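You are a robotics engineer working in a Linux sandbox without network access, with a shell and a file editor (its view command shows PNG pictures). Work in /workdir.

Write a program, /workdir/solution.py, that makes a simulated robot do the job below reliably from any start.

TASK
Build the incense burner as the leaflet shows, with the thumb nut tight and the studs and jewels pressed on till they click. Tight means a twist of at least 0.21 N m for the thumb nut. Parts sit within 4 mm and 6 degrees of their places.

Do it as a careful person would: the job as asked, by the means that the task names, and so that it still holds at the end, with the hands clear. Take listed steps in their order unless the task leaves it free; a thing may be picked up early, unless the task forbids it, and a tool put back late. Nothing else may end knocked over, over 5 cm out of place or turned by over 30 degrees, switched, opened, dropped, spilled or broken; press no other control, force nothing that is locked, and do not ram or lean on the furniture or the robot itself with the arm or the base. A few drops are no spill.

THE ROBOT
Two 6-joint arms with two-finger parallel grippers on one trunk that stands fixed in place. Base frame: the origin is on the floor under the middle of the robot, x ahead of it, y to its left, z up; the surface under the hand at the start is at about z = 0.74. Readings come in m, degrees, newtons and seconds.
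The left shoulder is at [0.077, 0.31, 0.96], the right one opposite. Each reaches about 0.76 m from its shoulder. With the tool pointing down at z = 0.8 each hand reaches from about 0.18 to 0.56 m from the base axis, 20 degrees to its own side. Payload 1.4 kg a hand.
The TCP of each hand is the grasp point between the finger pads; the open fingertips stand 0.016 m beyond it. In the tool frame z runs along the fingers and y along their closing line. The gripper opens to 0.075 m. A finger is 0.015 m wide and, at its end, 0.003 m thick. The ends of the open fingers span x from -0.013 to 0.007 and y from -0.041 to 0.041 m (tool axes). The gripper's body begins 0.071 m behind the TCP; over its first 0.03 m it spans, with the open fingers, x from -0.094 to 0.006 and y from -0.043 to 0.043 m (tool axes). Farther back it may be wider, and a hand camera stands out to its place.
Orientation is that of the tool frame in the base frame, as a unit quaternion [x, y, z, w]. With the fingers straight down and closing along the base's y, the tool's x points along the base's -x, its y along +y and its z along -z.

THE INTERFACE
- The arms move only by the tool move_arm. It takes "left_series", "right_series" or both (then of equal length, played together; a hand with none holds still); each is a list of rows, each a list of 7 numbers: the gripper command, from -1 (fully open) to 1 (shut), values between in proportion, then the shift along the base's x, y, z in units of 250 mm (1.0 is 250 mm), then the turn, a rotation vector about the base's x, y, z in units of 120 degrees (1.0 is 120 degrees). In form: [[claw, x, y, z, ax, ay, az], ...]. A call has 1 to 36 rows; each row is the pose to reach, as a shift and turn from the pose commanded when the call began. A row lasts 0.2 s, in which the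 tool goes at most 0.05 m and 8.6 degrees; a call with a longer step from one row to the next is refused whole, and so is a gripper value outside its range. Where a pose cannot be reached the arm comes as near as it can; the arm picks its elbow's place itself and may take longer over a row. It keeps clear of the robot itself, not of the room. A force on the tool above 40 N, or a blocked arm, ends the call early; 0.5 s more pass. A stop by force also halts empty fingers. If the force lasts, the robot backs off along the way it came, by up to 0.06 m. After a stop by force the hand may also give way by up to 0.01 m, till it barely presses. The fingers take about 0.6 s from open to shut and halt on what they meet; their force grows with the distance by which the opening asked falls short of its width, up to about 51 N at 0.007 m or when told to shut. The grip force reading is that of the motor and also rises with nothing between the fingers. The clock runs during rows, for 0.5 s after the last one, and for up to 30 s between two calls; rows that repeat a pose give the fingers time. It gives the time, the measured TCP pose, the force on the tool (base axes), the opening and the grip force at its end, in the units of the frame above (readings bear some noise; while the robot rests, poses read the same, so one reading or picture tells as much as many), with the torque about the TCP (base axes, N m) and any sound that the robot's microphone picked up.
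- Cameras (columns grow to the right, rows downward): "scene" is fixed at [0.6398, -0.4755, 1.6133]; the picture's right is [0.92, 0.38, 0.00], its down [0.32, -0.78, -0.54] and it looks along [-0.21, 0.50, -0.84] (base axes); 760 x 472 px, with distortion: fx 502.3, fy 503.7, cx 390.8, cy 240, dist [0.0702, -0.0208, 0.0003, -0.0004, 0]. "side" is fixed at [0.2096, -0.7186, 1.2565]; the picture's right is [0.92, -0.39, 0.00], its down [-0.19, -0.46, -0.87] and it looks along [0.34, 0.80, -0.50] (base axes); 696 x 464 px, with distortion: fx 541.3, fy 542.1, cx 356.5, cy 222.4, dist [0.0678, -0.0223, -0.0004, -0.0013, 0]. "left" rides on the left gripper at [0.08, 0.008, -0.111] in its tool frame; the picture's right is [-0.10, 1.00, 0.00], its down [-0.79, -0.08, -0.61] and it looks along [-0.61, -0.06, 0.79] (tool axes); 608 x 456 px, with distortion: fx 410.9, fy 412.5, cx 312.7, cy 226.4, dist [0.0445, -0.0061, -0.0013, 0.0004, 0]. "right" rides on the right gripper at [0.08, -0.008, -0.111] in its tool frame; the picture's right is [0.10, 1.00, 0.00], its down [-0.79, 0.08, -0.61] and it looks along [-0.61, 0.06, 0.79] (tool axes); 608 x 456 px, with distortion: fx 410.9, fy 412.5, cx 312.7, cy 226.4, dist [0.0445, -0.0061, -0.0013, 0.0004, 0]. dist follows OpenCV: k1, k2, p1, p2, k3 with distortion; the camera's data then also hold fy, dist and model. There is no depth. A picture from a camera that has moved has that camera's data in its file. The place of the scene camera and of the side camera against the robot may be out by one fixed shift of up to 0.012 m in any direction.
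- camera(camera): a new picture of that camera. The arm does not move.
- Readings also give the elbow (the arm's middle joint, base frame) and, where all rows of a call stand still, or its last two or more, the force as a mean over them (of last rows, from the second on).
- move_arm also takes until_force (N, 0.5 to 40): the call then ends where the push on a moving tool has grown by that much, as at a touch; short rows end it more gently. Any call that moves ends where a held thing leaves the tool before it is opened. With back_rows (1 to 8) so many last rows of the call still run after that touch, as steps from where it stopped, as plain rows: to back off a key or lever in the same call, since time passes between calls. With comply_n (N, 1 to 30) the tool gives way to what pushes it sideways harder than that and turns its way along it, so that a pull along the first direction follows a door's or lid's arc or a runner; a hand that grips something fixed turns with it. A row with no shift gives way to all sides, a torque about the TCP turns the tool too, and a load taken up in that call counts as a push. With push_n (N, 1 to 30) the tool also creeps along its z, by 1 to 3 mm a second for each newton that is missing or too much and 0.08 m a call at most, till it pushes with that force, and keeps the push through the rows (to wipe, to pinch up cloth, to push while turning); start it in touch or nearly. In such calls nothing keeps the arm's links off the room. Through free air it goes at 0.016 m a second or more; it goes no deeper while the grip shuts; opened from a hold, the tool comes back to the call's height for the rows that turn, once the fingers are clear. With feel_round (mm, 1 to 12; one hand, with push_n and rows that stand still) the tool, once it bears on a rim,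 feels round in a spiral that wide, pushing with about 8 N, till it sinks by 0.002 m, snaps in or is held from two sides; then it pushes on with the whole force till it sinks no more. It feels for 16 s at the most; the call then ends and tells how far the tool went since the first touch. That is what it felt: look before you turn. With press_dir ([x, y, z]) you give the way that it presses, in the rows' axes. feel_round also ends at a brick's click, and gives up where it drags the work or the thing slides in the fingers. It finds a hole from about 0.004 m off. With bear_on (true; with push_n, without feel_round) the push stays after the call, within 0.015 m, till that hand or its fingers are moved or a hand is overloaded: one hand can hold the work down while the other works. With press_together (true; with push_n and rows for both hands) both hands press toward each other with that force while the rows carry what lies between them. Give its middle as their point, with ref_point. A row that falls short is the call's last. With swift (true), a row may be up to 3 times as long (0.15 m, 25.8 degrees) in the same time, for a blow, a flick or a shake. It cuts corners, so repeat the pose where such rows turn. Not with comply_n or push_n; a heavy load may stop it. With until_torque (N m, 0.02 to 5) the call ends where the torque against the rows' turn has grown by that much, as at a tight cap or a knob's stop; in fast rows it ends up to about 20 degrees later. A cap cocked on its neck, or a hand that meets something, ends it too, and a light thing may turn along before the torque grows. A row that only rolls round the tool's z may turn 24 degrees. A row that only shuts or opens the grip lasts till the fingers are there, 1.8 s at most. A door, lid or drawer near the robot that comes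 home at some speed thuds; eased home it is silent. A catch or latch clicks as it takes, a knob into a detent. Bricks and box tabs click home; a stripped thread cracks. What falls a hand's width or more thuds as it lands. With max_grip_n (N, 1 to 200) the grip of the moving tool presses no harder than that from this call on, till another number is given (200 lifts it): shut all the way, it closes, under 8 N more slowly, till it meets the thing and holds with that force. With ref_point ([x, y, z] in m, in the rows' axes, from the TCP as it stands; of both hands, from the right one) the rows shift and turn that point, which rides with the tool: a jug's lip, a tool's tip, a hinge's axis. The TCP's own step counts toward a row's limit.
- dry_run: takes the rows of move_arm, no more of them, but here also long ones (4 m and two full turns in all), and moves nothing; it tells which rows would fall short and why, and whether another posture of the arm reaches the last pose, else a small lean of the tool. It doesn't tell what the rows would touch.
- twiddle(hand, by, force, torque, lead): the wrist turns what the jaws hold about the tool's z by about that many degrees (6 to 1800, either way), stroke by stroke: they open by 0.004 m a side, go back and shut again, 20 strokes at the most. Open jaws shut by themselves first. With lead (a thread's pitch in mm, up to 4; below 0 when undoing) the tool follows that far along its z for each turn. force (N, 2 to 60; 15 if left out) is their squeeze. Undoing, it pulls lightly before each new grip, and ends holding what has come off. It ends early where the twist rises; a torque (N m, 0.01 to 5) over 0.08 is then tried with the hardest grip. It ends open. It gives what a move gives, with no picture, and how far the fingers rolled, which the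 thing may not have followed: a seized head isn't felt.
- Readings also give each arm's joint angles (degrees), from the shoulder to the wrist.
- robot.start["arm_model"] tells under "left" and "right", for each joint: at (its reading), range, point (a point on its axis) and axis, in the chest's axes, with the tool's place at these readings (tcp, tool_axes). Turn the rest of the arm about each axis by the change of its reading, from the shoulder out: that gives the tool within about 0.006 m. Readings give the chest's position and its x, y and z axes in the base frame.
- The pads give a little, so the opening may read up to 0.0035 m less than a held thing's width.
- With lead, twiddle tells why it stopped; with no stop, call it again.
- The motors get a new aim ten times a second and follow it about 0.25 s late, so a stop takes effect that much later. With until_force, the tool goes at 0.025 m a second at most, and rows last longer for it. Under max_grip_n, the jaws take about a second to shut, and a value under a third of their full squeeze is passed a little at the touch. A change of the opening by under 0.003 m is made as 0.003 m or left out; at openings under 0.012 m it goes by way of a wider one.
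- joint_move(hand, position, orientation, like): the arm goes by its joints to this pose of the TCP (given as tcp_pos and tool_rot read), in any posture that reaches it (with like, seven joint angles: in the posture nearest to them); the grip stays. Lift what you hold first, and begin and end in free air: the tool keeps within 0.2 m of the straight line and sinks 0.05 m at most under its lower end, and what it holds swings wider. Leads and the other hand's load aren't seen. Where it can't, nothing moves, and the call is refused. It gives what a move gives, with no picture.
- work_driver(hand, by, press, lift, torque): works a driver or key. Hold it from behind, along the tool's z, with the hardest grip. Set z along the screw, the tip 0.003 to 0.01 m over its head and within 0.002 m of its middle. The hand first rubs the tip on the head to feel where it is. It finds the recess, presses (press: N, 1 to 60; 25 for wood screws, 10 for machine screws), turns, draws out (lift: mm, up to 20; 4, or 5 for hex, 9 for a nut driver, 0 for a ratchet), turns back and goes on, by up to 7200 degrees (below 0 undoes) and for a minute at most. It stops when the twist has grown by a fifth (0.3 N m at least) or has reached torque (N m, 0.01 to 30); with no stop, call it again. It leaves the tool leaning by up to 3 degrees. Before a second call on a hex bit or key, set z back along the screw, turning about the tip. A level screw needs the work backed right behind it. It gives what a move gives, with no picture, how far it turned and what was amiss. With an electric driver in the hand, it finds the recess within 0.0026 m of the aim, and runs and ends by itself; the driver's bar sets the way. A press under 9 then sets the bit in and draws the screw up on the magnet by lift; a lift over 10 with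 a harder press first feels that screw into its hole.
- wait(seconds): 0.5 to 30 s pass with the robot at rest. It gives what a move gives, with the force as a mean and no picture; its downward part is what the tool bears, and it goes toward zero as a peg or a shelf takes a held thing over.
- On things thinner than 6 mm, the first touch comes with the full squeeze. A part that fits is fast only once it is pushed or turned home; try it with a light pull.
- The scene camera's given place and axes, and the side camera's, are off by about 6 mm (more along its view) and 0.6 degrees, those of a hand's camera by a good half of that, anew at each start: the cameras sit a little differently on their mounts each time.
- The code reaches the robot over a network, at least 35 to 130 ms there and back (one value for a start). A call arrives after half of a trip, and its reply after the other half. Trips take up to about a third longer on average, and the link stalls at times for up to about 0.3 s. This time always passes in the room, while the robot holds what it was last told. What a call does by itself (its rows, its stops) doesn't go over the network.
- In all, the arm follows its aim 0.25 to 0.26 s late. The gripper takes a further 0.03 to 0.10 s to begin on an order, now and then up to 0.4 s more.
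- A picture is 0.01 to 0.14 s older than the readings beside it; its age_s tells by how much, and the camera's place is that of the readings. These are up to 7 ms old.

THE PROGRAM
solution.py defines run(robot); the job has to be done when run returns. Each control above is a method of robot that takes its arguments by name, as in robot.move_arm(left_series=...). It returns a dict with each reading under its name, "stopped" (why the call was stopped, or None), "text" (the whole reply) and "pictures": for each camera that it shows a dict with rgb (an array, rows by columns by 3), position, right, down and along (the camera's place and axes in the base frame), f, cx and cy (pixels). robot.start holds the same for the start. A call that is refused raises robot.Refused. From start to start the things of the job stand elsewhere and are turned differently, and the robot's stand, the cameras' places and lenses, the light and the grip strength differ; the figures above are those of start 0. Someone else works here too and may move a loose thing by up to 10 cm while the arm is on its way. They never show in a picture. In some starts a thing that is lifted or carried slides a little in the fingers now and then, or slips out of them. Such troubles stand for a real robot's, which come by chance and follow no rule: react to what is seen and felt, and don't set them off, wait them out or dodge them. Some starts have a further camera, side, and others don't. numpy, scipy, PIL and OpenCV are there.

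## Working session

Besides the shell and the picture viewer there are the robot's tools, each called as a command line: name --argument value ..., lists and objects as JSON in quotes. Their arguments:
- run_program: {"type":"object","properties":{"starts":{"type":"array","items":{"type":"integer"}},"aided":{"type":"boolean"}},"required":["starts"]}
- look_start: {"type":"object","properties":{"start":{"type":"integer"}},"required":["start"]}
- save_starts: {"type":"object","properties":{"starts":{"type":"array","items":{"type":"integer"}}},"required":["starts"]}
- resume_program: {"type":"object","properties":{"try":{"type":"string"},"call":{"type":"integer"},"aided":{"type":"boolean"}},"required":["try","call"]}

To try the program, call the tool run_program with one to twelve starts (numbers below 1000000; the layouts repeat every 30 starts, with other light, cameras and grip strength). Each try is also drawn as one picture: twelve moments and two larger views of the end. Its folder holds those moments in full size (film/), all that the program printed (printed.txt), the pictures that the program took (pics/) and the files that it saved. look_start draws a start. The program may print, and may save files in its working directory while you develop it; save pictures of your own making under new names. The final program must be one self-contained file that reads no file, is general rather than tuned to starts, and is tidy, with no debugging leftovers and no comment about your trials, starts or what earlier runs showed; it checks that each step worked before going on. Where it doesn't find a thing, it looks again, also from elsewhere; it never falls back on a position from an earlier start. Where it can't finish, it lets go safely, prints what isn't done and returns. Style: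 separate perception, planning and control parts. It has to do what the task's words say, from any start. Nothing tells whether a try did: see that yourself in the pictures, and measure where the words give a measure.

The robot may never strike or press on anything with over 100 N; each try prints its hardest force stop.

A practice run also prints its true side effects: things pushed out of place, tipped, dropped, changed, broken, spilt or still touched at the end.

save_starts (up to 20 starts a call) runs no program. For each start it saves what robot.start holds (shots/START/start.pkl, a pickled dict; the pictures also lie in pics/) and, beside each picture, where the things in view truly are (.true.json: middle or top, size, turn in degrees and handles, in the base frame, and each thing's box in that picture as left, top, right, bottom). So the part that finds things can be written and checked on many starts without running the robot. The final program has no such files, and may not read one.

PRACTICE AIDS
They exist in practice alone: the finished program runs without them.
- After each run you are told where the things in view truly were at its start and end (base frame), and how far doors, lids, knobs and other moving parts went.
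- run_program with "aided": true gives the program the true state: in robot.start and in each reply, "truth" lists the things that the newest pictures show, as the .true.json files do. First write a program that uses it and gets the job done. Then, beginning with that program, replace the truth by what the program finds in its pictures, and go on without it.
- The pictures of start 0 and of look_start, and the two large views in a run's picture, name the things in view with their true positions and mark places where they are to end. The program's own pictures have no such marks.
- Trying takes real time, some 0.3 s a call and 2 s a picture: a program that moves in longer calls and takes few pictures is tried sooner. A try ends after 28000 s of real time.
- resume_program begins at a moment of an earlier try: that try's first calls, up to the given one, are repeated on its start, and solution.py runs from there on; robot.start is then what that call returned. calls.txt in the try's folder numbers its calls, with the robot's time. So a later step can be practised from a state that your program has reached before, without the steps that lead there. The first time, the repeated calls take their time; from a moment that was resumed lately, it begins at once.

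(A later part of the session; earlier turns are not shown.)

```bash
cd /workdir; cat src/n_job.py src/i_routes.py
```

```text
# =============================================================================
# The job
# =============================================================================

ROD_TOP, THREAD_TOP = 143.5, 164


class Step:
    """A line of the leaflet: parts of one kind go to these places on another part. Lengths are millimetres."""

    def __init__(self, name, base, places, rise, gate, play, force=0, fitting=Fitting):
        self.name, self.base, self.places, self.fitting = name, base, places, fitting
        self.measures = rise * MM, gate * MM, play * MM, force

    def guides(self, world):
        """What a part has to be in line with: the part that it goes on and, if it lies loose there, the foot too."""
        return world.named(self.base) + [world.foot] * (self.fitting is Placing)

    def seats(self, world):
        base = world.named(self.base)[0]
        to_middle = np.mean([(guide.pose - base.pose)[:2, 3] for guide in self.guides(world)], 0) @ base.pose[:2, :2]
        return [Seat(self.name, base, shift(*to_middle) @ place, *self.measures) for place in self.places]


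def on_rod(name, height, top=ROD_TOP, force=0, fitting=Fitting):
    return Step(name, 'foot', [at_mm(0, 0, height)], THREAD_TOP + 14 - height, top - height, 0.5, force, fitting)


CAPITAL, NUT = on_rod('capital', 119.7, ROD_TOP, 22), on_rod('nut', 151.7, THREAD_TOP, 22, ScrewFitting)
LEAFLET = [
    Step('stud', 'foot', [q @ STUD_SEAT for q in QUARTERS], 25, 9.9, 0.3, 32, StudFitting),
    Step('jewel', 'foot', [q @ JEWEL_SEAT for q in QUARTERS], 22, 6.4, 0.3, 32, JewelFitting),
    on_rod('band', 44), on_rod('bead', 54), on_rod('band', 86), on_rod('neck', 96), CAPITAL,
    on_rod('washer', 145.7, THREAD_TOP), NUT,
    Step('body', 'capital', [at_mm(0, 0, 10)], 50, 16, 1.2),
    Step('liner', 'body', [at_mm(0, 0, 56.3)], 58, 8, 5.5, fitting=Placing),
    Step('grate', 'liner', [at_mm(0, 0, 3.6)], 55, 25, 3.6, fitting=Placing),
    Step('lid', 'liner', [at_mm(0, 0, 30)], 29, 6.1, 2.5, fitting=Placing),
]


class Job:
    MOVES_PER_CHORE, MOVES_PER_SEARCH = 30, 5
    MOST_REWORKS = 4
    MOST_ASIDE, MOST_ASKEW = 2.3 * MM, math.radians(2.7)

    def __init__(self, robot):
        self.skills = Skills(robot)
        self.world, self.planner = self.skills.world, self.skills.planner
        self.site, self.nut_tight, self.reworks = None, False, collections.Counter()
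        self.latest, self.hemmed_in, self.doubted = None, set(), set()

    def picks(self, thing):
        return [pick for pick in self.planner.picks(thing) if pick.side in self.skills.free_sides()]

    def bring(self, side, seats):
        """Gets a held part into a hand that reaches one of the seats; gives that hand, the seat and the setting."""
        skills, planner = self.skills, self.planner
        load = skills.loads[side]
        setting = cheapest(planner.setting(load.thing, side, load.grasp, seat).then(0, seat=seat) for seat in seats)
        if setting:
            return setting.then(0, side=side)
        meeting = cheapest(planner.meeting(load.thing, side, load.grasp, seat) for seat in seats[:4] if load.tries < 5)
        if not meeting:
            return Option()
        skills.pass_over(side, meeting)
        load = skills.loads[OTHER[side]]
        return cheapest(planner.setting(load.thing, OTHER[side], load.grasp, seat).then(0, seat=seat, side=OTHER[side])
                        for seat in seats)

    def put_aside(self, side, seats=()):
        load, planner = self.skills.loads[side], self.planner
        keep_clear = [] if self.site is None else [Thing(self.world.foot.shape, self.site)]
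        if load.thing is self.world.foot:
            spots = [self.site[:3, 3] * [1, 1, 0]]
            seats = seats or planner.table_seats(load.thing, spots)[:1]
        else:
            spots = planner.free_spots(load.thing, [side], keep_clear)
        setting = self.bring(side, seats) or self.bring(side, planner.table_seats(load.thing, spots))
        if not setting:
            stop = planner.makeshift(load.thing, side, load.grasp, spots)
            setting = stop and self.bring(side, [stop.seat])
            self.world.fallen.add(load.thing.name)
        if not setting:
            raise Setback(f'there is no room to put the {load.thing.name} down')
        self.skills.lay_down(setting.side, setting)

    def move(self, option, what):
        if not option:
            raise Setback(f'the {what} cannot be taken')
        self.skills.pick(option.side, option.thing, option.grasp)
        if option.seat.base is None:
            self.put_aside(option.side, [option.seat])

    def clear_away(self, thing, *keep_clear):
        planner, picks = self.planner, self.picks(thing)
        spots = planner.free_spots(thing, [cheapest(picks).side], keep_clear, 3) if picks else []
        option = cheapest(planner.carry(picks, seat) for seat in planner.table_seats(thing, spots))
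        if not option:
            self.hemmed_in.add(thing)
        self.move(option, thing.name)

    def make_room(self, thing):
        """Moves away whatever lies nearest to a part that no hand gets at."""
        self.hemmed_in.add(thing)
        gaps = {other: norm((other.middle - thing.middle)[:2]) - other.shape.size for other in self.world.things
                if other.parent is None and other.name in GRASPS and other not in self.hemmed_in}
        if min(gaps.values(), default=math.inf) > 0.15:
            raise Setback(f'no hand gets at the {thing.name}')
        nearest = min(gaps, key=gaps.get)
        if nearest is self.world.foot:
            self.place_foot()
        else:
            self.clear_away(nearest, Thing(nearest.shape, nearest.pose), Thing(self.world.foot.shape, shift(*thing.middle)))

    def place_foot(self, spins=None):
        """Stands the foot where both arms can work on it, once the parts that lie there are out of the way."""
        planner, foot = self.planner, self.world.foot
        self.skills.take_stock()
        site = planner.site(foot, self.hemmed_in)
        if not site:
            self.hemmed_in.clear()
            raise Setback('there is no room for the foot')
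        self.site = site.pose
        for thing in site.in_the_way:
            self.clear_away(thing, Thing(foot.shape, site.pose))
        if norm((foot.pose - site.pose)[:3, 3]) > 0.05:
            self.skills.scan_at(site.pose[:3, 3] + UP * HOVER)
        if not planner.is_clear(foot, site.pose):
            raise Setback('the place for the foot is not clear')
        seat = Seat('foot', None, foot.shape.alike(site.pose, foot.pose), 2 * HOVER, spins=spins)
        self.move(planner.carry(self.picks(foot), seat), 'foot')

    def turn_foot(self, seats):
        foot = self.world.foot
        standing, spins = foot.local, []
        for spin in QUARTERS[1:]:
            foot.local = standing @ spin
            spins += [spin] if any(map(self.planner.reaches, seats)) else []
        foot.local = standing
        self.place_foot(spins)

    def fetch(self, name, seats):
        """Takes up a part; where no way is found, or the ways keep failing, looks anew and then makes room."""
        planner = self.planner
        things = [thing for thing in self.world.named(name) if self.world.is_loose(thing)]
        if not things:
            return self.skills.search(name, seats if name in self.world.fallen else ())
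        thing, picks = min(((thing, self.picks(thing)) for thing in things), key=lambda entry: cheapest(entry[1]).cost)
        option = cheapest(planner.straight(picks, seat) for seat in seats)
        if option.cost > 2 * STRAINED:
            option = cheapest([option, planner.relay(thing, picks, seats[0]).then(-STRAINED / 2)])
        option = option or planner.righting(thing, picks).then(0, seat=seats[0])
        if option and planner.unrest * planner.random.random() < 2.8:
            return self.move(option, name)
        self.doubted ^= {name}
        if name not in self.doubted:
            return self.make_room(thing)
        self.skills.lose(thing)
        return self.skills.search(name)

    def advance(self, step, seats):
        """Makes the next move toward filling one of the seats."""
        skills, self.latest = self.skills, step
        for side, load in list(skills.loads.items()):
            if load.thing.name != step.name or load.tries >= step.fitting.TRIES_PER_GRIP:
                self.put_aside(side)
        if self.site is None or (step.base == 'foot' and norm((self.world.foot.pose - self.site)[:3, 3]) > 0.03):
            self.place_foot()
        handy = list(filter(self.planner.reaches, seats))
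        if not handy and len(step.places) > 1:
            return self.turn_foot(seats)
        if not skills.loads:
            self.fetch(step.name, handy or seats)
        for side in list(skills.loads):
            setting = self.bring(side, handy or seats)
            if not setting:
                return self.put_aside(side)
            step.fitting(skills, setting.side, setting.seat, setting).run()
        return None

    def occupant(self, seat):
        return next((thing for thing in self.world.named(seat.name)
                     if thing.parent is seat.base and norm(seat.error(thing)[:3]) < 15 * MM), None)

    def unclicked(self):
        return [thing for step in LEAFLET if issubclass(step.fitting, PressFitting) for thing in self.world.named(step.name)
                if thing.parent is self.world.foot and thing not in self.world.clicked]

    def may_rework(self, thing):
        return not self.skills.loads and self.reworks[thing] < self.MOST_REWORKS

    def rework(self, kind, seat):
        self.reworks[self.occupant(seat)] += 1
        kind(self.skills, self.occupant(seat), seat).run()

    def tighten(self, seat):
        Tightening(self.skills, self.occupant(seat), seat).run()
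        self.nut_tight = True

    def sits_amiss(self, thing, step, seat):
        error = seat.error(thing)
        aside = max(norm((thing.pose - guide.pose)[:2, 3]) for guide in step.guides(self.world))
        return (max(aside, abs(error[2])) > self.MOST_ASIDE * (1 + 0.1 * self.reworks[thing])
                or norm(error[3:]) > self.MOST_ASKEW)

    def chores(self):
        """Yields what is still to be done, in the leaflet's order: words for it, a method and its arguments."""
        for step in LEAFLET:
            seats = step.seats(self.world)
            for seat, thing in zip(seats, map(self.occupant, seats)):
                if thing is not None and self.may_rework(thing):
                    if thing in self.unclicked():
                        yield f'press a {step.name} home', self.rework, (Pressing, seat)
                    elif step is self.latest and step.base != 'foot' and self.sits_amiss(thing, step, seat):
                        yield f'set the {step.name} right', self.rework, (Lifting, seat)
            empty = [seat for seat in seats if self.occupant(seat) is None]
            if empty:
                yield f'fit {len(empty)} more {step.name}', self.advance, (step, empty)
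            if step is NUT:
                if not self.nut_tight:
                    yield 'tighten the nut', self.tighten, seats
                seat, = CAPITAL.seats(self.world)
                capital = self.occupant(seat)
                if (abs(seat.error(capital)[5]) > self.MOST_ASKEW and self.world.riders(capital) == [capital]
                        and self.may_rework(capital)):
                    yield 'square up the capital', self.rework, (Squaring, seat)

    def build(self):
        """Works through the chores; after a setback it clears up and goes about the chore another way."""
        moves, setbacks, trouble = collections.Counter(), collections.Counter(), 'it takes too many moves'
        for words in iter(lambda: next(self.chores(), [None])[0], None):
            if moves[words] >= self.MOVES_PER_CHORE:
                raise Setback(f'could not {words}: {trouble}')
            self.planner.unrest = min(0.1 * moves[words] + 0.4 * setbacks[words], 4.0)
            moves[words] += 1
            try:
                self.skills.recover()
                for _, method, arguments in itertools.islice(self.chores(), 1):
                    method(*arguments)
            except Exception as setback:  # a computation that fails is one more setback
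                moves[words] += self.MOVES_PER_SEARCH * isinstance(setback, Missing)
                setbacks[words] += 1
                trouble = setback

    def withdraw(self):
        """Puts down whatever is still held, and takes the hands clear of the work."""
        for _ in range(5):
            try:
                self.skills.recover()
                for side in list(self.skills.loads):
                    self.put_aside(side)
                for side in SIDES:
                    self.skills.park(side)
                return
            except Setback:
                self.planner.unrest += 0.4


def run(robot):
    job = Job(robot)
    try:
        job.skills.survey()
        job.build()
        print('The incense burner is built.', *(f'One {thing.name} has not clicked.' for thing in job.unclicked()))
    except Setback as setback:
        print(f'The incense burner is not finished from this step of the leaflet on: {setback}.')
    job.withdraw()
# =============================================================================
# Planning: clearance and routes
# =============================================================================

PARKED = np.array([0.0, -15, 117.5, 77.5, 0, 0])


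class Room:
    """The table's edges, the wall and the shelf beside it and the leaflet on it, from where bare table was seen."""

    LEAFLET_WIDTH, LEAFLET_TOP, LEAFLET_LEAN = 0.40, 1.03, math.radians(28)
    WALL_GUARD, SHELF_SETBACK = 0.012, 0.26

    def __init__(self, world):
        bare = cv2.morphologyEx(world.table_top().astype(np.uint8), cv2.MORPH_OPEN, np.ones((3, 3), np.uint8))
        xs, ys = world.cells[:, 0, 0], world.cells[0, :, 1]
        self.near = xs[np.argmax(bare.sum(1) > 25)]
        columns = np.flatnonzero(bare.sum(0) > 6)
        self.right, self.left = (ys[columns[0]], ys[columns[-1]]) if len(columns) else (-0.35, 0.45)
        far = 0.64 + world.CELL * bare[xs > 0.645].sum(0)
        width = round(self.LEAFLET_WIDTH / world.CELL)
        starts = [i for i in range(len(ys) - width) if self.right <= ys[i] <= self.left - self.LEAFLET_WIDTH]
        fronts = np.array([np.percentile(far[i:i + width], 90) for i in starts] or [0.64])
        self.front = fronts.min()
        blocked = ys[starts][fronts < self.front + 0.015] if starts else np.array([-1.0, 1.0])
        self.leaflet = blocked.min(), blocked.max() + self.LEAFLET_WIDTH

    def holds(self, x, y, radius):
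        """Whether something that wide has room on the table there."""
        return self.near + radius < x < self.front - radius and self.right + radius < y < self.left - radius

    def distance(self, points):
        x, y, z = points.T
        wall = max(self.left, 0.44) - self.WALL_GUARD - y
        beside = y - min(self.right, -0.34)
        shelf = np.clip(self.near + self.SHELF_SETBACK - x, beside, beside + 0.06)
        leaflet = np.maximum.reduce([
            (self.front - x) * math.cos(self.LEAFLET_LEAN) + (z - TABLE_Z) * math.sin(self.LEAFLET_LEAN),
            self.leaflet[0] - y, y - self.leaflet[1], z - self.LEAFLET_TOP])
        return np.minimum.reduce([wall, shelf, leaflet, body_distance(points)])


def ball_gaps(balls, others):
    """For each ball, its distance to the nearest of the others."""
    a, b = balls[:, :3], others[:, :3]
    squares = (a * a).sum(1)[:, None] + (b * b).sum(1) - 2 * a @ b.T
    return (np.sqrt(np.maximum(squares, 0)) - others[:, 3]).min(1) - balls[:, 3]


def cloud_balls(shape, pose):
    return np.column_stack([apply(pose, shape.cloud), np.zeros(len(shape.cloud))])


class Obstacles:
    """What one arm has to keep clear of, with the other arm where it is or at the joints given."""

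    def __init__(self, world, room, side, but=(), other_joints=None):
        self.hand, self.room = world.hands[side], room
        self.other_arm = world.hands[OTHER[side]].balls(other_joints)
        self.other_arm[FINGERS:, 3] += ARM_GUARD
        self.things = [(inverse(thing.pose), thing.shape, thing.middle) for thing in world.things + world.ghosts()
                       if thing not in but and not thing.rides_on(self.hand)]
        self.load = np.concatenate([np.zeros((0, 4))] + [
            cloud_balls(thing.shape, inverse(self.hand.pose) @ thing.pose) for thing in world.riders(self.hand)])

    def gaps(self, balls):
        """For the balls of an arm, fingers first: the distance to the nearest obstacle other than the table top."""
        centres, radii = balls[:, :3], balls[:, 3]
        distance = self.room.distance(centres)
        for to_local, shape, middle in self.things:
            near = ((centres - middle) ** 2).sum(1) < (shape.size + radii + 0.04) ** 2
            if near.any():
                distance[near] = np.minimum(distance[near], shape.distance(apply(to_local, centres[near])))
        gaps = np.minimum(distance - radii, ball_gaps(balls, self.other_arm))
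        limbs = slice(FINGERS, len(self.other_arm))
        gaps[limbs] = np.minimum(gaps[limbs], ball_gaps(balls[limbs], self.other_arm[:FINGERS]) - ARM_GUARD)
        return gaps

    def clearance(self, joints):
        balls = np.concatenate([self.hand.balls(joints), carried(self.hand.pose_at(joints), self.load)])
        return min(self.gaps(balls).min(), (balls[:, 2] - balls[:, 3]).min() - TABLE_Z,
                   2 * body_room(self.hand.side, joints, self.hand.gap))

    def clearance_at(self, tool):
        joints = self.hand.joints_for(tool)
        return -math.inf if joints is None else self.clearance(joints)


def joint_distance(a, b):
    """Roughly how far the hand's parts move between two postures."""
    return norm(np.radians(b - a) * [0.45, 0.45, 0.4, 0.24, 0.17, 0.13])


def way_into_the_open(obstacles, joints, margin):
    """Short steps, each the one that gains most room, by which an arm gets out of a tight place."""
    way = [joints]
    while len(way) < 6 and obstacles.clearance(way[-1]) < 0.04:
        pose = obstacles.hand.pose_at(way[-1])
        steps = [way[-1] + step * 0.025 / joint_distance(0, step) for step in np.concatenate([np.eye(6), -np.eye(6)])]
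        steps += [obstacles.hand.joints_for(moved(pose, step * 0.025)) for step in np.concatenate([np.eye(3), -np.eye(3)])]
        steps = [step for step in steps if step is not None and joint_margin(step) > margin]
        best = max([way[-1]] + steps, key=obstacles.clearance)
        if best is way[-1]:
            break
        way.append(best)
    return way[1:]


def ways_up(obstacles, joints):
    """Ways, as lists of postures, on which a route may leave a posture or, backwards, arrive at it."""
    hand, ways = obstacles.hand, [[]]
    margin = np.clip(joint_margin(joints) - 0.5, 2, 12)
    escape = way_into_the_open(obstacles, joints, margin)
    for before, height in [([], 0.04), ([], 0.09), (escape, 0.0), (escape, 0.12), (escape, 0.22)]:
        pose = hand.pose_at((before or [joints])[-1])
        inward = unit((arm_base(hand.side) - pose[:3, 3]) * [1, 1, 0])
        raised = [hand.joints_for(moved(pose, (UP + inward * back) * height), margin) for back in (0, 0.3, 0.6, 1.0, 1.6)]
        ways += [before + [posture] for posture in raised if posture is not None][:1]
    return ways


def plan_route(obstacles, goal):
    """Postures to pass through on a clear way to the goal, or None; a roomy way is preferred."""
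    start = obstacles.hand.joints
    ends = [(joints, obstacles.clearance(joints) - 3 * MM) for joints in (start, goal)]

    def room_needed(joints, margin):
        return min(margin, *(gap + 9 * margin * joint_distance(end, joints) for end, gap in ends))

    @functools.cache
    def passable(a, b, margin):
        postures = np.linspace(a, b, int(joint_distance(np.array(a), np.array(b)) / 0.018) + 3)[1:]
        return all(obstacles.clearance(joints) > room_needed(joints, margin) for joints in postures)

    def length(route):
        return sum(joint_distance(a, b) + 0.03 for a, b in zip(route, route[1:]))

    if passable(tuple(start), tuple(goal), 0.022):
        return [goal]
    drawn_in = [[np.concatenate([end[:1], bent, [0, end[5]]]) for end in (start, goal)]
                for bent in ((15, 85, 55), (-5, 90, 70), (-15, 110, 70), (-10, 100, 10))]
    inward = np.array([-20 * SIDES[obstacles.hand.side], 0, 0, 0, 0, 0])
    halfway = [[(a + b) / 2 + swing] for a, b in drawn_in for swing in (0, inward)]
    routes = sorted(([start] + up + over + down[::-1] + [goal]
                     for up, down in itertools.product(ways_up(obstacles, start), ways_up(obstacles, goal))
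                     for over in [[]] + drawn_in + halfway), key=length)
    return next((route[1:] for margin in (0.022, 0.008) for route in routes
                 if all(passable(tuple(a), tuple(b), margin) for a, b in zip(route, route[1:]))), None)
```

```bash
cd /workdir; cat src/k_arms.py src/l_skills.py
```

```text
# =============================================================================
# Control: the arms
# =============================================================================


class Setback(Exception):
    """Something did not go as planned; the step can be tried again."""


class Missing(Setback):
    """A search of the whole table has not turned up a part."""


def eased(count):
    u = np.arange(1, count + 1) / count
    return 0.3 * u + 0.7 * u * u * (3 - 2 * u)


class Arms:
    """Turns true poses into rows for the robot, and books its readings and pictures in the world."""

    ROW_SHIFT, ROW_TURN, ROWS = 0.045, math.radians(8), 18
    SLACK_GRIP, FULL_GRIP = 5, 200

    def __init__(self, robot, world):
        self.robot, self.world = robot, world
        self.read = {}
        self._book(robot.start)
        self.aim, self.commanded = dict(self.read), dict(self.read)
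        self.push = {side: np.zeros(3) for side in SIDES}
        self.gap_asked = {side: hand.gap for side, hand in world.hands.items()}

    def _listen(self, reply):
        for line in re.findall(r'heard.*', reply.get('text', '')):
            for sound in re.findall(r'snap|click|pop', line):
                self.world.hear(sound)
        return reply

    def _book(self, reply):
        self.reply = self._listen(reply)
        for side in SIDES:
            self.read[side] = pose_from_reading(reply[f'{side}_tcp_pos'], reply[f'{side}_tool_rot'])
            joints = solve_joints(side, self.read[side], -20)
            if joints is None:
                joints = joints_from_reading(side, reply[f'{side}_joint angles'])
            self.world.read_arm(side, joints, reply[f'{side}_finger_gap'])

    def _row_share(self, a, b):
        step = twist_between(a, b)
        return max(norm(step[:3]) / self.ROW_SHIFT, norm(step[3:]) / self.ROW_TURN)

    def _spaced(self, pose_at, least=1):
        """Poses along a path given over 0..1, near enough to each other for rows."""
        count = least
        while True:
            poses = [pose_at(u) for u in eased(count)]
            share = max(map(self._row_share, [pose_at(0.0)] + poses, poses))
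            if share <= 1:
                return poses
            count = math.ceil(count * share)

    def _toward(self, side, aim, least=1):
        start = self.aim[side]
        twist = twist_between(start, aim)
        return self._spaced(lambda u: twisted(start, u * twist), least)

    def _stages(self, side, aims, pushes):
        """Yields a command for each row, with the aim and the push that it serves."""
        last = self.commanded[side]
        for aim, push in zip(aims, pushes):
            joints = solve_joints(side, aim, -20) if push.any() else None
            command = aim if joints is None else tool_pose(side, leaning(side, joints, push))
            for share in np.linspace(0, 1, 2 + int(self._row_share(last, command) - 0.01))[1:]:
                yield twisted(last, share * twist_between(last, command)), aim, push
            last = command

    def send(self, side, aims, pushes=None, **options):
        claw = float(np.clip(1 - 2 * self.gap_asked[side] / FULL_GAP, -1, 1))
        stages = list(self._stages(side, aims, pushes or [self.push[side]] * len(aims)))
        for first in range(0, len(stages), self.ROWS):
            chunk = stages[first:first + self.ROWS]
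            commands = [self.commanded[side]] + [stage[0] for stage in chunk]
            rows = [[claw] + (twist_between(commands[0], pose) / spread(250, 120)).tolist() for pose in commands[1:]]
            try:
                self._book(self.robot.move_arm(**{f'{side}_series': rows}, **options))
            except self.robot.Refused as refusal:
                raise Setback(f'a move was refused ({refusal})') from refusal
            self.commanded[side], self.aim[side], self.push[side] = chunk[-1]
            if self.reply['stopped']:
                self._start_afresh(side)
                raise Setback(f'the {side} arm was stopped ({self.reply["stopped"]})')
            for row, short in re.findall(r'row (\d+):.*?short by ([\d.]+) m', self.reply['text'])[-1:]:
                before, missed = commands[int(row) - 1:int(row) + 1]
                back = twist_between(missed, before)
                self.commanded[side] = twisted(missed, back * min(1.0, float(short) / (norm(back[:3]) + 1e-6)))
                _, self.aim[side], self.push[side] = chunk[int(row) - 1]
                raise Setback(f'the {side} arm falls short of its aim')

    def _start_afresh(self, side):
        self.aim[side] = self.commanded[side] = self.read[side]
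        self.push[side] = np.zeros(3)

    def glide(self, side, aim, rows=1):
        aims = self._toward(side, aim, rows)
        self.send(side, aims + aims[-1:])

    def bear(self, side, force, aim=None):
        """Eases the push of the pads on what they touch up or down to a force."""
        twist = twist_between(self.aim[side], self.aim[side] if aim is None else aim)
        shares = (0.2, 0.4, 0.6, 0.8, 1, 1, 1)
        self.send(side, [twisted(self.aim[side], u * twist) for u in shares],
                  [self.push[side] * (1 - u) + force * u for u in shares])

    def follow(self, side, route):
        """Goes through free air, by way of the postures of a route."""
        if self._row_share(self.commanded[side], self.read[side]) > 0.25:
            self._start_afresh(side)
        start, aims = self.world.hands[side].joints, []
        for a, b in zip([start] + route, route):
            aims += self._spaced(lambda u: tool_pose(side, a + (b - a) * u), 2)
        self.send(side, aims + aims[-1:], max_grip_n=self.FULL_GRIP)
        if self._row_share(self.commanded[side], self.read[side]) > 1.2:
            self._start_afresh(side)
            raise Setback(f'the {side} arm has not arrived')

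    def relax(self, side):
        """Takes the strain off whatever the hand touches."""
        self.glide(side, self.read[side], 2)

    def slacken(self, side):
        """Eases the squeeze till the next route, so that a rounded part does not spring away as it is let go."""
        self.relax(side)
        self.send(side, [self.aim[side]] * 3, max_grip_n=self.SLACK_GRIP)

    def joints_for(self, side, pose):
        joints = self.world.hands[side].joints_for(pose, -2)
        if joints is None:
            raise Setback(f'a pose is out of the {side} arm\'s reach')
        return joints

    def aim_for(self, side, pose, gain=1.0):
        """The present aim, moved by what the tool is off a pose."""
        return twisted(self.aim[side], gain * twist_between(self.read[side], tool_pose(side, self.joints_for(side, pose))))

    def nudge(self, side, pose, gain=1.0):
        aim = self.aim_for(side, pose, gain)
        self.glide(side, aim, 1 + int(norm(aim[:3, 3] - self.aim[side][:3, 3]) / 0.012))

    def settle(self, side, pose, axis, sideways, lengthways, tries=8):
        """Nudges until the tool rests near enough to a pose, across and along an axis, or is blocked."""
        needed = self.aim_for(side, pose)
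        for attempt in range(tries):
            error = twist_between(self.world.hands[side].pose, pose)
            along = error[:3] @ axis
            if abs(along) < lengthways and norm(error[:3] - along * axis) < sideways and norm(error[3:]) < 0.02:
                break
            if attempt and norm(self.aim[side][:3, 3] - needed[:3, 3]) > 12 * MM:
                break
            self.nudge(side, pose, 0.75 if attempt else 1.0)

    def turn(self, side, axis, angle, **options):
        """Turns the tool about the z axis of a pose, as far as the arm allows, with the push that it has."""
        hand, postures = self.world.hands[side], []
        for each in np.linspace(0, angle, 2 + int(abs(angle) / 7)):
            joints = hand.joints_for(axis @ turn_z(each) @ inverse(axis) @ hand.pose, 3)
            if joints is None and postures:
                break
            postures.append(hand.joints if joints is None else joints)
        lead = twist_between(tool_pose(side, postures[0]), self.aim[side])
        self.send(side, [twisted(tool_pose(side, joints), lead) for joints in postures[1:] + postures[-1:]], **options)

    def set_gap(self, side, gap, **options):
        self.gap_asked[side] = gap
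        self.send(side, [self.aim[side]] * 2, **options)

    def picture(self, name, data=None):
        picture = Picture(name, data or self._listen(self.robot.camera(camera=name))['pictures'][name])
        if name in SIDES:
            known = self.world.cameras.get(name)
            mount = known.local if known else inverse(self.read[name]) @ picture.nominal
            picture.mask_fingers(mount, self.world.hands[name].gap)
        return picture


# =============================================================================
# Control: looking, picking, passing and laying down
# =============================================================================

# Postures of the left arm from which its camera sees its half of the table; the right arm's are their mirror images.
SURVEY_POSTURES = np.array([(-10, -15, 118, 77, 0, 0), (-23, -7, 111, 60, 0, 52), (0, 11, 92, 77, 0, 0),
                            (3, 23, 76, 66, 0, -27), (7, 2, 103, 60, 0, -53), (-8, 20, 81, 79, 0, -83),
                            (-36, 2, 102, 75, 0, -81)], float)


def by_stud_head(thing, grasp):
    return thing.name == 'stud' and grasp.width > 6 * MM


class Load:
    """What a hand holds, how, and at which reading of its gap."""

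    def __init__(self, thing, grasp, gap):
        self.thing, self.gap, self.planned = thing, gap, grasp
        self.tries = self.stalls = 0

    @property
    def grasp(self):
        grasp = self.planned.spun(np.eye(4))
        grasp.tool = inverse(self.thing.local)
        return grasp


class Skills:
    def __init__(self, robot):
        self.world = World()
        self.arms = Arms(robot, self.world)
        self.planner = Planner(self.world, Room(self.world))
        self.loads = {}
        self.ways_out = {}  # for a hand that is at work: the way it came, from what posture, and with what gap
        self.foot_astray = False

    def free_sides(self):
        return [side for side in SIDES if side not in self.loads]

    def go(self, side, joints):
        route = plan_route(self.planner.obstacles(side, other_joints=None), joints)
        if route is None:
            raise Setback(f'there is no clear way for the {side} arm')
        self.arms.follow(side, route)

    def go_to(self, side, pose):
        self.go(side, self.arms.joints_for(side, pose))

    def park(self, side):
        if joint_distance(self.world.hands[side].joints, PARKED) > 0.04:
            self.go(side, PARKED)

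    def come_to(self, side, tool, lift, gap):
        """Goes to where the straight way to a pose begins."""
        start = self.arms.joints_for(side, moved(tool, lift))
        self.go(side, start)
        self.ways_out[side] = unit(lift), start, gap

    def back_off(self, side):
        arms, hand, (away, start, gap) = self.arms, self.world.hands[side], self.ways_out[side]
        if arms.push[side].any():
            arms.bear(side, np.zeros(3))
        if side not in self.loads and arms.gap_asked[side] != gap:
            arms.relax(side)
            arms.set_gap(side, gap)
        height = (hand.pose_at(start) - hand.pose)[:3, 3] @ away
        if height > 5 * MM:
            straight = hand.joints_for(moved(hand.pose, away * height))
            arms.glide(side, tool_pose(side, start if straight is None else straight), 2 + int(height / 0.015))
        del self.ways_out[side]

    def survey(self):
        world, arms = self.world, self.arms
        shots = {name: arms.picture(name, data) for name, data in arms.robot.start['pictures'].items()}
        for side in SIDES:
            first = shots.pop(side)
            arms.gap_asked[side] = 35 * MM
            arms.follow(side, [PARKED])
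            second = arms.picture(side)
            world.add_camera(first, find_mount([(p, p.finger_gap) for p in (first, second)], first.mount))
            arms.set_gap(side, 5 * MM)
        for name, picture in shots.items():
            world.add_camera(picture)
        self.scan('scene')
        for side, sign in SIDES.items():
            for posture in SURVEY_POSTURES:
                arms.follow(side, [posture * [sign, 1, 1, 1, sign, sign]])
                self.scan(side)
            arms.follow(side, [PARKED])
        if not world.named('foot'):
            self.search('foot')
        world.foot = world.named('foot')[0]

    def scan(self, name):
        picture = self.arms.picture(name)
        self.world.detect(picture)
        self.world.map_table(picture)
        self.planner.room = Room(self.world)
        return picture

    def view(self, point, across=(0, 0, 0)):
        """Brings a free hand's camera near a point; gives that hand, or None."""
        option = self.planner.viewpoint(point, self.free_sides(), across)
        if not option:
            return None
        self.park(OTHER[option.side])
        self.arms.gap_asked[option.side] = FULL_GAP
        self.go_to(option.side, option.tool)
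        return option.side

    def scan_at(self, point):
        side = self.view(point)
        return side and self.scan(side)

    def search(self, name, seats=()):
        """Looks from where a part was last seen outward, until one more of its kind shows on the table or a seat."""
        world, known = self.world, set(self.world.attested(name))
        last = np.append(world.last_seen[name].middle[:2] if name in world.last_seen else [0.4, 0.0], TABLE_Z)
        points = [last + 0.08 * quarter[:3, 0] for quarter in QUARTERS] + list(world.cells[6::14, 4::18].reshape(-1, 3))
        points = [p for p in points if self.planner.room.holds(p[0] - 0.05, p[1], -0.1)]
        points.sort(key=lambda p: norm(p - last))
        for point in [last] + [seat.pose[:3, 3] for seat in seats] + points:
            picture = self.scan_at(point + UP * SHAPES[name].high[2])
            if len(known) == COUNTS[name] or not known.issuperset(world.attested(name)):
                return
            if picture and seats and world.track_foot(picture) and any(world.shows_on(picture, seat) for seat in seats):
                return
        world.fallen.add(name)
        raise Missing(f'no further {name} is to be seen')

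    def take_stock(self):
        """Looks for every part whose place is not known."""
        for name in GRASPS:
            if len(self.world.attested(name)) < COUNTS[name]:
                with contextlib.suppress(Missing):
                    self.search(name)

    def inspect(self, side, thing):
        """Makes sure that a part which was let go on the work is there, if need be from other sides."""
        for attempt in range(3):
            if side is not None and self.world.track(self.confirm_foot(side), thing):
                return
            self.planner.unrest += attempt
            side = self.view(thing.middle) if attempt < 2 else None
        self.world.fallen.add(thing.name)
        self.lose(thing)
        raise Setback(f'the {thing.name} is not on its seat')

    def look(self, side, *things):
        picture = self.arms.picture(side)
        return [self.world.track(picture, thing) for thing in things]

    def lose(self, thing):
        if thing in self.world.attested(thing.name):
            self.world.last_seen[thing.name] = thing
        self.world.lay(thing, thing.pose, 5, 5)
        if thing is self.world.foot:
            self.foot_astray = True
        else:
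            for each in self.world.riders(thing):
                self.world.forget(each)

    def has_slipped(self, side):
        gap = self.loads[side].gap
        return abs(self.world.hands[side].gap - gap) > min(0.6 * gap, 5 * MM)

    def book_slip(self, side):
        thing = self.loads.pop(side).thing
        self.world.fallen.add(thing.name)
        self.lose(thing)

    def find_foot(self):
        """Looks for the foot from above with each hand in turn, and with the fixed cameras."""
        world = self.world
        for side, turn in itertools.product(SIDES, (0, 25, -25)):
            self.park(OTHER[side])
            if side not in self.loads:
                self.arms.gap_asked[side] = 5 * MM if turn else FULL_GAP
            toward = np.clip(heading(world.foot.middle - arm_base(side)), -50, 50)
            self.go(side, PARKED + [toward, 0, 0, 0, 0, turn])
            if any(world.find_foot(self.arms.picture(name)) for name in [side] + world.fixed_cameras()):
                self.foot_astray = False
                return
        raise Setback('the foot is not to be seen')

    def confirm_foot(self, side):
        """Makes sure that the foot is where it should be, as far as this hand's camera or a fixed one can tell."""
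        world, picture = self.world, self.arms.picture(side)
        if world.track_foot(picture):
            return picture
        overviews = [self.arms.picture(name) for name in world.fixed_cameras()]
        telling = list(filter(world.track_foot, overviews))
        if side in self.loads and self.loads[side].thing.shape.size > 50 * MM:
            for overview in telling:
                world.track(overview, self.loads[side].thing)
        if telling:
            return picture
        if not any(map(world.find_foot, overviews)):
            glimpse = world.fit(picture, world.foot)
            if glimpse is None or glimpse.count < 40:
                return picture
            self.foot_astray = True
        raise Setback('the foot is not where it was')

    def confirm(self, side, thing):
        """Makes sure that a thing is where it should be; if not, books what the picture shows instead."""
        world = self.world
        if thing is world.foot:
            return self.confirm_foot(side)
        picture = self.arms.picture(side)
        if world.is_loose(thing):
            world.track(picture, world.foot)
        if world.track(picture, thing):
            return picture
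        if world.is_loose(thing):
            self.lose(thing)
            world.detect(picture)
        raise Setback(f'the {thing.name} is not where it was')

    def confirm_lie(self, side, thing):
        picture = self.confirm(side, thing)
        if self.world.is_loose(thing) and self.world.lies_otherwise(picture, thing):
            raise Setback(f'the {thing.name} lies another way round')

    def close_on(self, side, thing, grasp, lift):
        """Brings the open fingers round a thing and shuts them; if the gap is wrong, once more higher or lower."""
        world, arms, hand, away = self.world, self.arms, self.world.hands[side], unit(lift)
        loose = world.is_loose(thing)
        arms.set_gap(side, grasp.opened(14 * MM))
        self.come_to(side, thing.pose @ grasp.tool, lift, arms.gap_asked[side])
        self.confirm_lie(side, thing)
        if loose and not self.planner.can_take(thing, side, grasp):
            raise Setback(f'the {thing.name} cannot be taken as planned')
        arms.settle(side, moved(thing.pose @ grasp.tool, lift), away, 4 * MM, 10 * MM)
        arms.nudge(side, moved(thing.pose @ grasp.tool, away * 10 * MM))
        self.confirm(side, thing)
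        arms.settle(side, moved(thing.pose @ grasp.tool, away * 10 * MM), away, 3 * MM, 8 * MM)
        for _ in range(2):
            arms.settle(side, thing.pose @ grasp.tool, away, 1.8 * MM, 1 * MM)
            if norm((thing.pose @ grasp.tool - hand.pose)[:3, 3]) > 5 * MM:
                break
            arms.set_gap(side, FULL_GAP if grasp.inside else 0.0)
            excess = hand.gap - grasp.width
            if abs(excess) < 4 * MM and hand.gap > 1.2 * MM:
                return
            if not loose or grasp.inside:
                break
            self.open_up(side)
            thing.local = moved(thing.local, UP * math.copysign(2.5 * MM, excess))
        if loose:
            world.lay(thing, thing.pose, 4, 20)
            if is_tilted(thing.pose):
                world.fallen.add(thing.name)
        self.foot_astray |= thing is world.foot
        raise Setback(f'the {thing.name} is not in the fingers')

    def take(self, side, thing, grasp, lift):
        hand = self.world.hands[side]
        self.close_on(side, thing, grasp, lift)
        self.world.seize(thing, hand, grasp.tool)
        self.loads[side] = Load(thing, grasp, hand.gap)

    def pick(self, side, thing, grasp):
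        if by_stud_head(thing, grasp):  # this hand would look along the stud, where one lie is like another
            viewer = self.view(thing.middle, unit(thing.pose[:3, 2] * [1, 1, 0]))
            if viewer:
                self.confirm_lie(viewer, thing)
        self.park(OTHER[side])
        self.take(side, thing, grasp, along_pads(thing.pose @ grasp.tool, UP) * pick_rise(thing))
        self.look(side, thing)
        way_out, down = self.ways_out[side], self.world.hands[side].pose
        self.back_off(side)
        if not self.world.holds(self.arms.picture(side), thing):
            self.ways_out[side] = way_out
            self.book_slip(side)
            self.arms.nudge(side, down)
            raise Setback(f'the {thing.name} has not come along')

    def press(self, side, thing, seat):
        """Presses a part ever harder until it clicks, and then opens the fingers while they still bear on it."""
        arms = self.arms
        with contextlib.suppress(Setback):
            for force in np.linspace(14, seat.force, 5):
                if thing not in self.world.clicked:
                    arms.bear(side, seat.push(force), moved(arms.aim[side], -seat.away * MM))
        self.world.touched(side)
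        arms.bear(side, seat.push(4))
        if thing in self.world.clicked:
            self.open_up(side)

    def open_up(self, side):
        self.arms.set_gap(side, self.ways_out[side][2])

    def let_go(self, side, onto):
        self.world.belief.attach(self.loads.pop(side).thing, onto)

    def pass_over(self, side, meeting):
        load, taker = self.loads[side], OTHER[side]
        thing = load.thing
        self.go_to(side, meeting.giving)
        self.look(side, thing)
        load.tries += 1
        away = thing.pose[:3, :3] @ load.planned.away
        clear = self.arms.joints_for(side, moved(self.world.hands[side].pose, away * HOVER))
        self.take(taker, thing, meeting.grasp, thing.pose[:3, :3] @ meeting.grasp.away * HOVER)
        self.ways_out[side] = away, clear, load.planned.opened(6 * MM)
        del self.loads[side], self.ways_out[taker]
        self.back_off(side)
        self.look(taker, thing)
        self.park(side)

    def lay_down(self, side, setting):
        load = self.loads[side]
        self.park(OTHER[side])
        self.come_to(side, setting.tool, setting.lift, load.grasp.opened(10 * MM))
        goal = setting.tool @ load.thing.local
        for height in (4 * MM, -3 * MM, -3 * MM):
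            if (load.thing.pose - goal)[2, 3] > 1.5 * MM:
                self.look(side, load.thing)
                self.arms.glide(side, self.arms.aim_for(side, moved(goal @ load.grasp.tool, UP * height)), 4)
        if (load.thing.pose - goal)[2, 3] > (4 + 2 * load.stalls) * MM:
            load.stalls += 1
            raise Setback(f'the {load.thing.name} does not get down to the table')
        self.let_go(side, None)
        self.world.lay(load.thing, load.thing.pose, 3, 3)
        if by_stud_head(load.thing, load.planned):
            self.arms.slacken(side)
        self.back_off(side)
        self.confirm(side, load.thing)

    def recover(self):
        """After a setback: books what has slipped out of the fingers, and brings the hands into free air."""
        for side, load in list(self.loads.items()):
            if load.thing in self.world.clicked:
                self.let_go(side, self.world.foot)
            elif self.has_slipped(side):
                self.book_slip(side)
        for side in list(self.ways_out):
            self.back_off(side)
        if self.foot_astray:
            self.find_foot()
```

```bash
cd /workdir; awk -F'[][]' '$2>=315 && $2<=338' runs/054_start308/log.txt | cut -c1-230 | head -70; ls runs/054_start308/pics | sed -n 1,5p; ls runs/054_start308/cp | head -20
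```

```text
[315]     fit right foot n290 sup 0.74 surprise 0.5 [0.4 1.  1.2 0.3 0.  0. ]
[315]     fit right stud n141 sup 0.82 surprise 0.8 [ 0.1  0.1  0.2 -0.2  0.  -0. ]
[315] ## DONE stud [ 0.2  0.3  0.2  0.1 -0.   0. ] clicked cpu 91
[315] ## search stud
[317]     fit right liner n38 sup 0.88 surprise 0.4 [ 0.2  0.6 -0.4 -0.1  0.   0.2]
[317]     fit right strip n127 sup 0.71 surprise 0.9 [-1.3 -1.   0.2 -0.1  0.   0.1]
[317]     fit right lid n217 sup 0.75 surprise 1.5 [ 0.8  0.4 -0.2  0.1 -0.1  0. ]
[317]     fit right body n162 sup 0.65 surprise 2.0 [ 0.4 -0.3 -0.2  0.1  0.2 -0. ]
[317]     fit right body n162 sup 0.66 surprise 1.3 [ 0.8 -0.2 -0.5  0.1  0.1  0. ]
[317]     fit right capital None
[317]     fit right capital None
[317]     fit right neck None
[317]     fit right neck None
[319]     fit right liner None
[319]     fit right liner None
[319]     fit right strip n88 sup 0.80 surprise 1.7 [-0.5  0.9  1.4  0.2 -0.1  0. ]
[319]     fit right lid n169 sup 0.76 surprise 1.5 [ 0.2  0.6 -0.7 -0.  -0.  -0. ]
[319]     fit right body n118 sup 0.67 surprise 1.0 [ 0.1 -0.2 -0.2 -0.  -0.1  0. ]
[319]     fit right body n119 sup 0.67 surprise 0.7 [-0.  -0.4 -0.2 -0.1 -0.1 -0. ]
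[319]     fit right capital None
[319]     fit right capital None
[319]     fit right neck None
[319]     fit right neck None
[319] ## move stud right cost 5.6 tilt 10 [ 355. -161.  749.] to [315. 161. 759.]
[320]      gap r 18.4 -> 18.4 0.1
[323]     fit right foot None
[323]     fit right foot None
[323]     fit right stud n169 sup 0.45 surprise 1.4 [ 1.4  0.4  0.3 -0.5  0.5 -0.5]
[323]     fit right stud n168 sup 0.48 surprise 1.4 [ 1.4  0.6 -0.5 -2.   3.1 -2.6]
[323]     fit right liner None
[323]     fit right liner None
[323]     fit right strip n24 sup 0.81 surprise 2.6 [ 0.3 -0.   2.6 -0.  -0.2  0.5]
[323]     fit right lid None
[323]     fit right lid None
[323]     fit right body n150 sup 0.53 surprise 2.8 [ 0.4 -0.4 -0.1  0.4 -0.4 -0.3]
[323]     fit right body n151 sup 0.54 surprise 2.4 [ 0.7 -0.3 -0.5  0.4 -0.6 -0.4]
[323]     fit right capital None
[323]     fit right capital None
[323]     fit right neck None
[323]     fit right neck None
[323] ## SETBACK the stud is not where it was
[323] ## move stud left cost 10.9 tilt 0 [ 356. -159.  746.] to [319. 520. 750.]
[326]     fit right foot n43 sup 0.74 surprise 1.5 [-1.  -1.8 -2.5 -0.1  0.3 -0.2]
[326]     fit right stud n158 sup 0.77 surprise 1.4 [ 1.1  1.  -0.4 -0.   0.   0.2]
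[326]     fit right stud n158 sup 0.77 surprise 0.3 [ 0.1  0.  -0.2  0.  -0.   0.1]
[328]      gap l 27.8 -> 28.1 0.0
[331]     fit left foot None
[331]     fit left foot None
[331]     fit left stud n155 sup 0.82 surprise 1.8 [-5.7 -0.7 -3.4  0.1 -0.  -0.1]
[331]     fit left stud n170 sup 0.79 surprise 0.7 [-0.  -0.5 -0.7  0.1 -0.  -0.1]
[332]       nudge l [28.3 -8.2 45.7] -> [26.5 -9.1 42.8 -2.5 -6.3  1.6] F [-4.8, 11.6, 20.4]
[333]       nudge l [26.5 -9.1 42.8] -> [ 27.6 -18.8  41.   -3.9  -7.2   1.3] F [-0.9, 8.1, 24.3]
[334]       nudge l [ 21.1 -18.3  65.2] -> [ 33.7 -67.4  49.6 -12.2  -8.7  -2.5] F [-2.4, 9.7, 28.9]
[335]     fit left foot None
[335]     fit left foot None
[335]     fit left stud None
[335]     fit left stud None
[335]     fit left liner None
[335]     fit left liner None
[335]     fit left strip None
[335]     fit left strip None
[335]     fit left lid None
[335]     fit left lid None
[335]     fit left body n74 sup 0.28 surprise 4.8 [-4.   0.4  2.7 -0.   0.3 -1.3]
[335]     fit left body n72 sup 0.33 surprise 3.7 [-0.2 -6.2  6.4 -0.4 -0.2  1.4]
[335]     fit left capital None
[335]     fit left capital None
[335]     fit left neck None
[335]     fit left neck None
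[335] ## SETBACK the stud is not where it was
000_left.json
000_left.png
000_right.json
000_right.png
000_scene.json
0037_stud_t80.8.pkl
0073_stud_t123.0.pkl
0097_stud_t161.1.pkl
0154_stud_t250.2.pkl
0223_stud_t344.0.pkl
0259_stud_t403.8.pkl
0315_stud_t484.2.pkl
0319_stud_t490.5.pkl
0323_stud_t499.9.pkl
0335_stud_t526.4.pkl
0336_stud_t532.5.pkl
0339_stud_t536.9.pkl
1143_end_t1213.6.pkl
```

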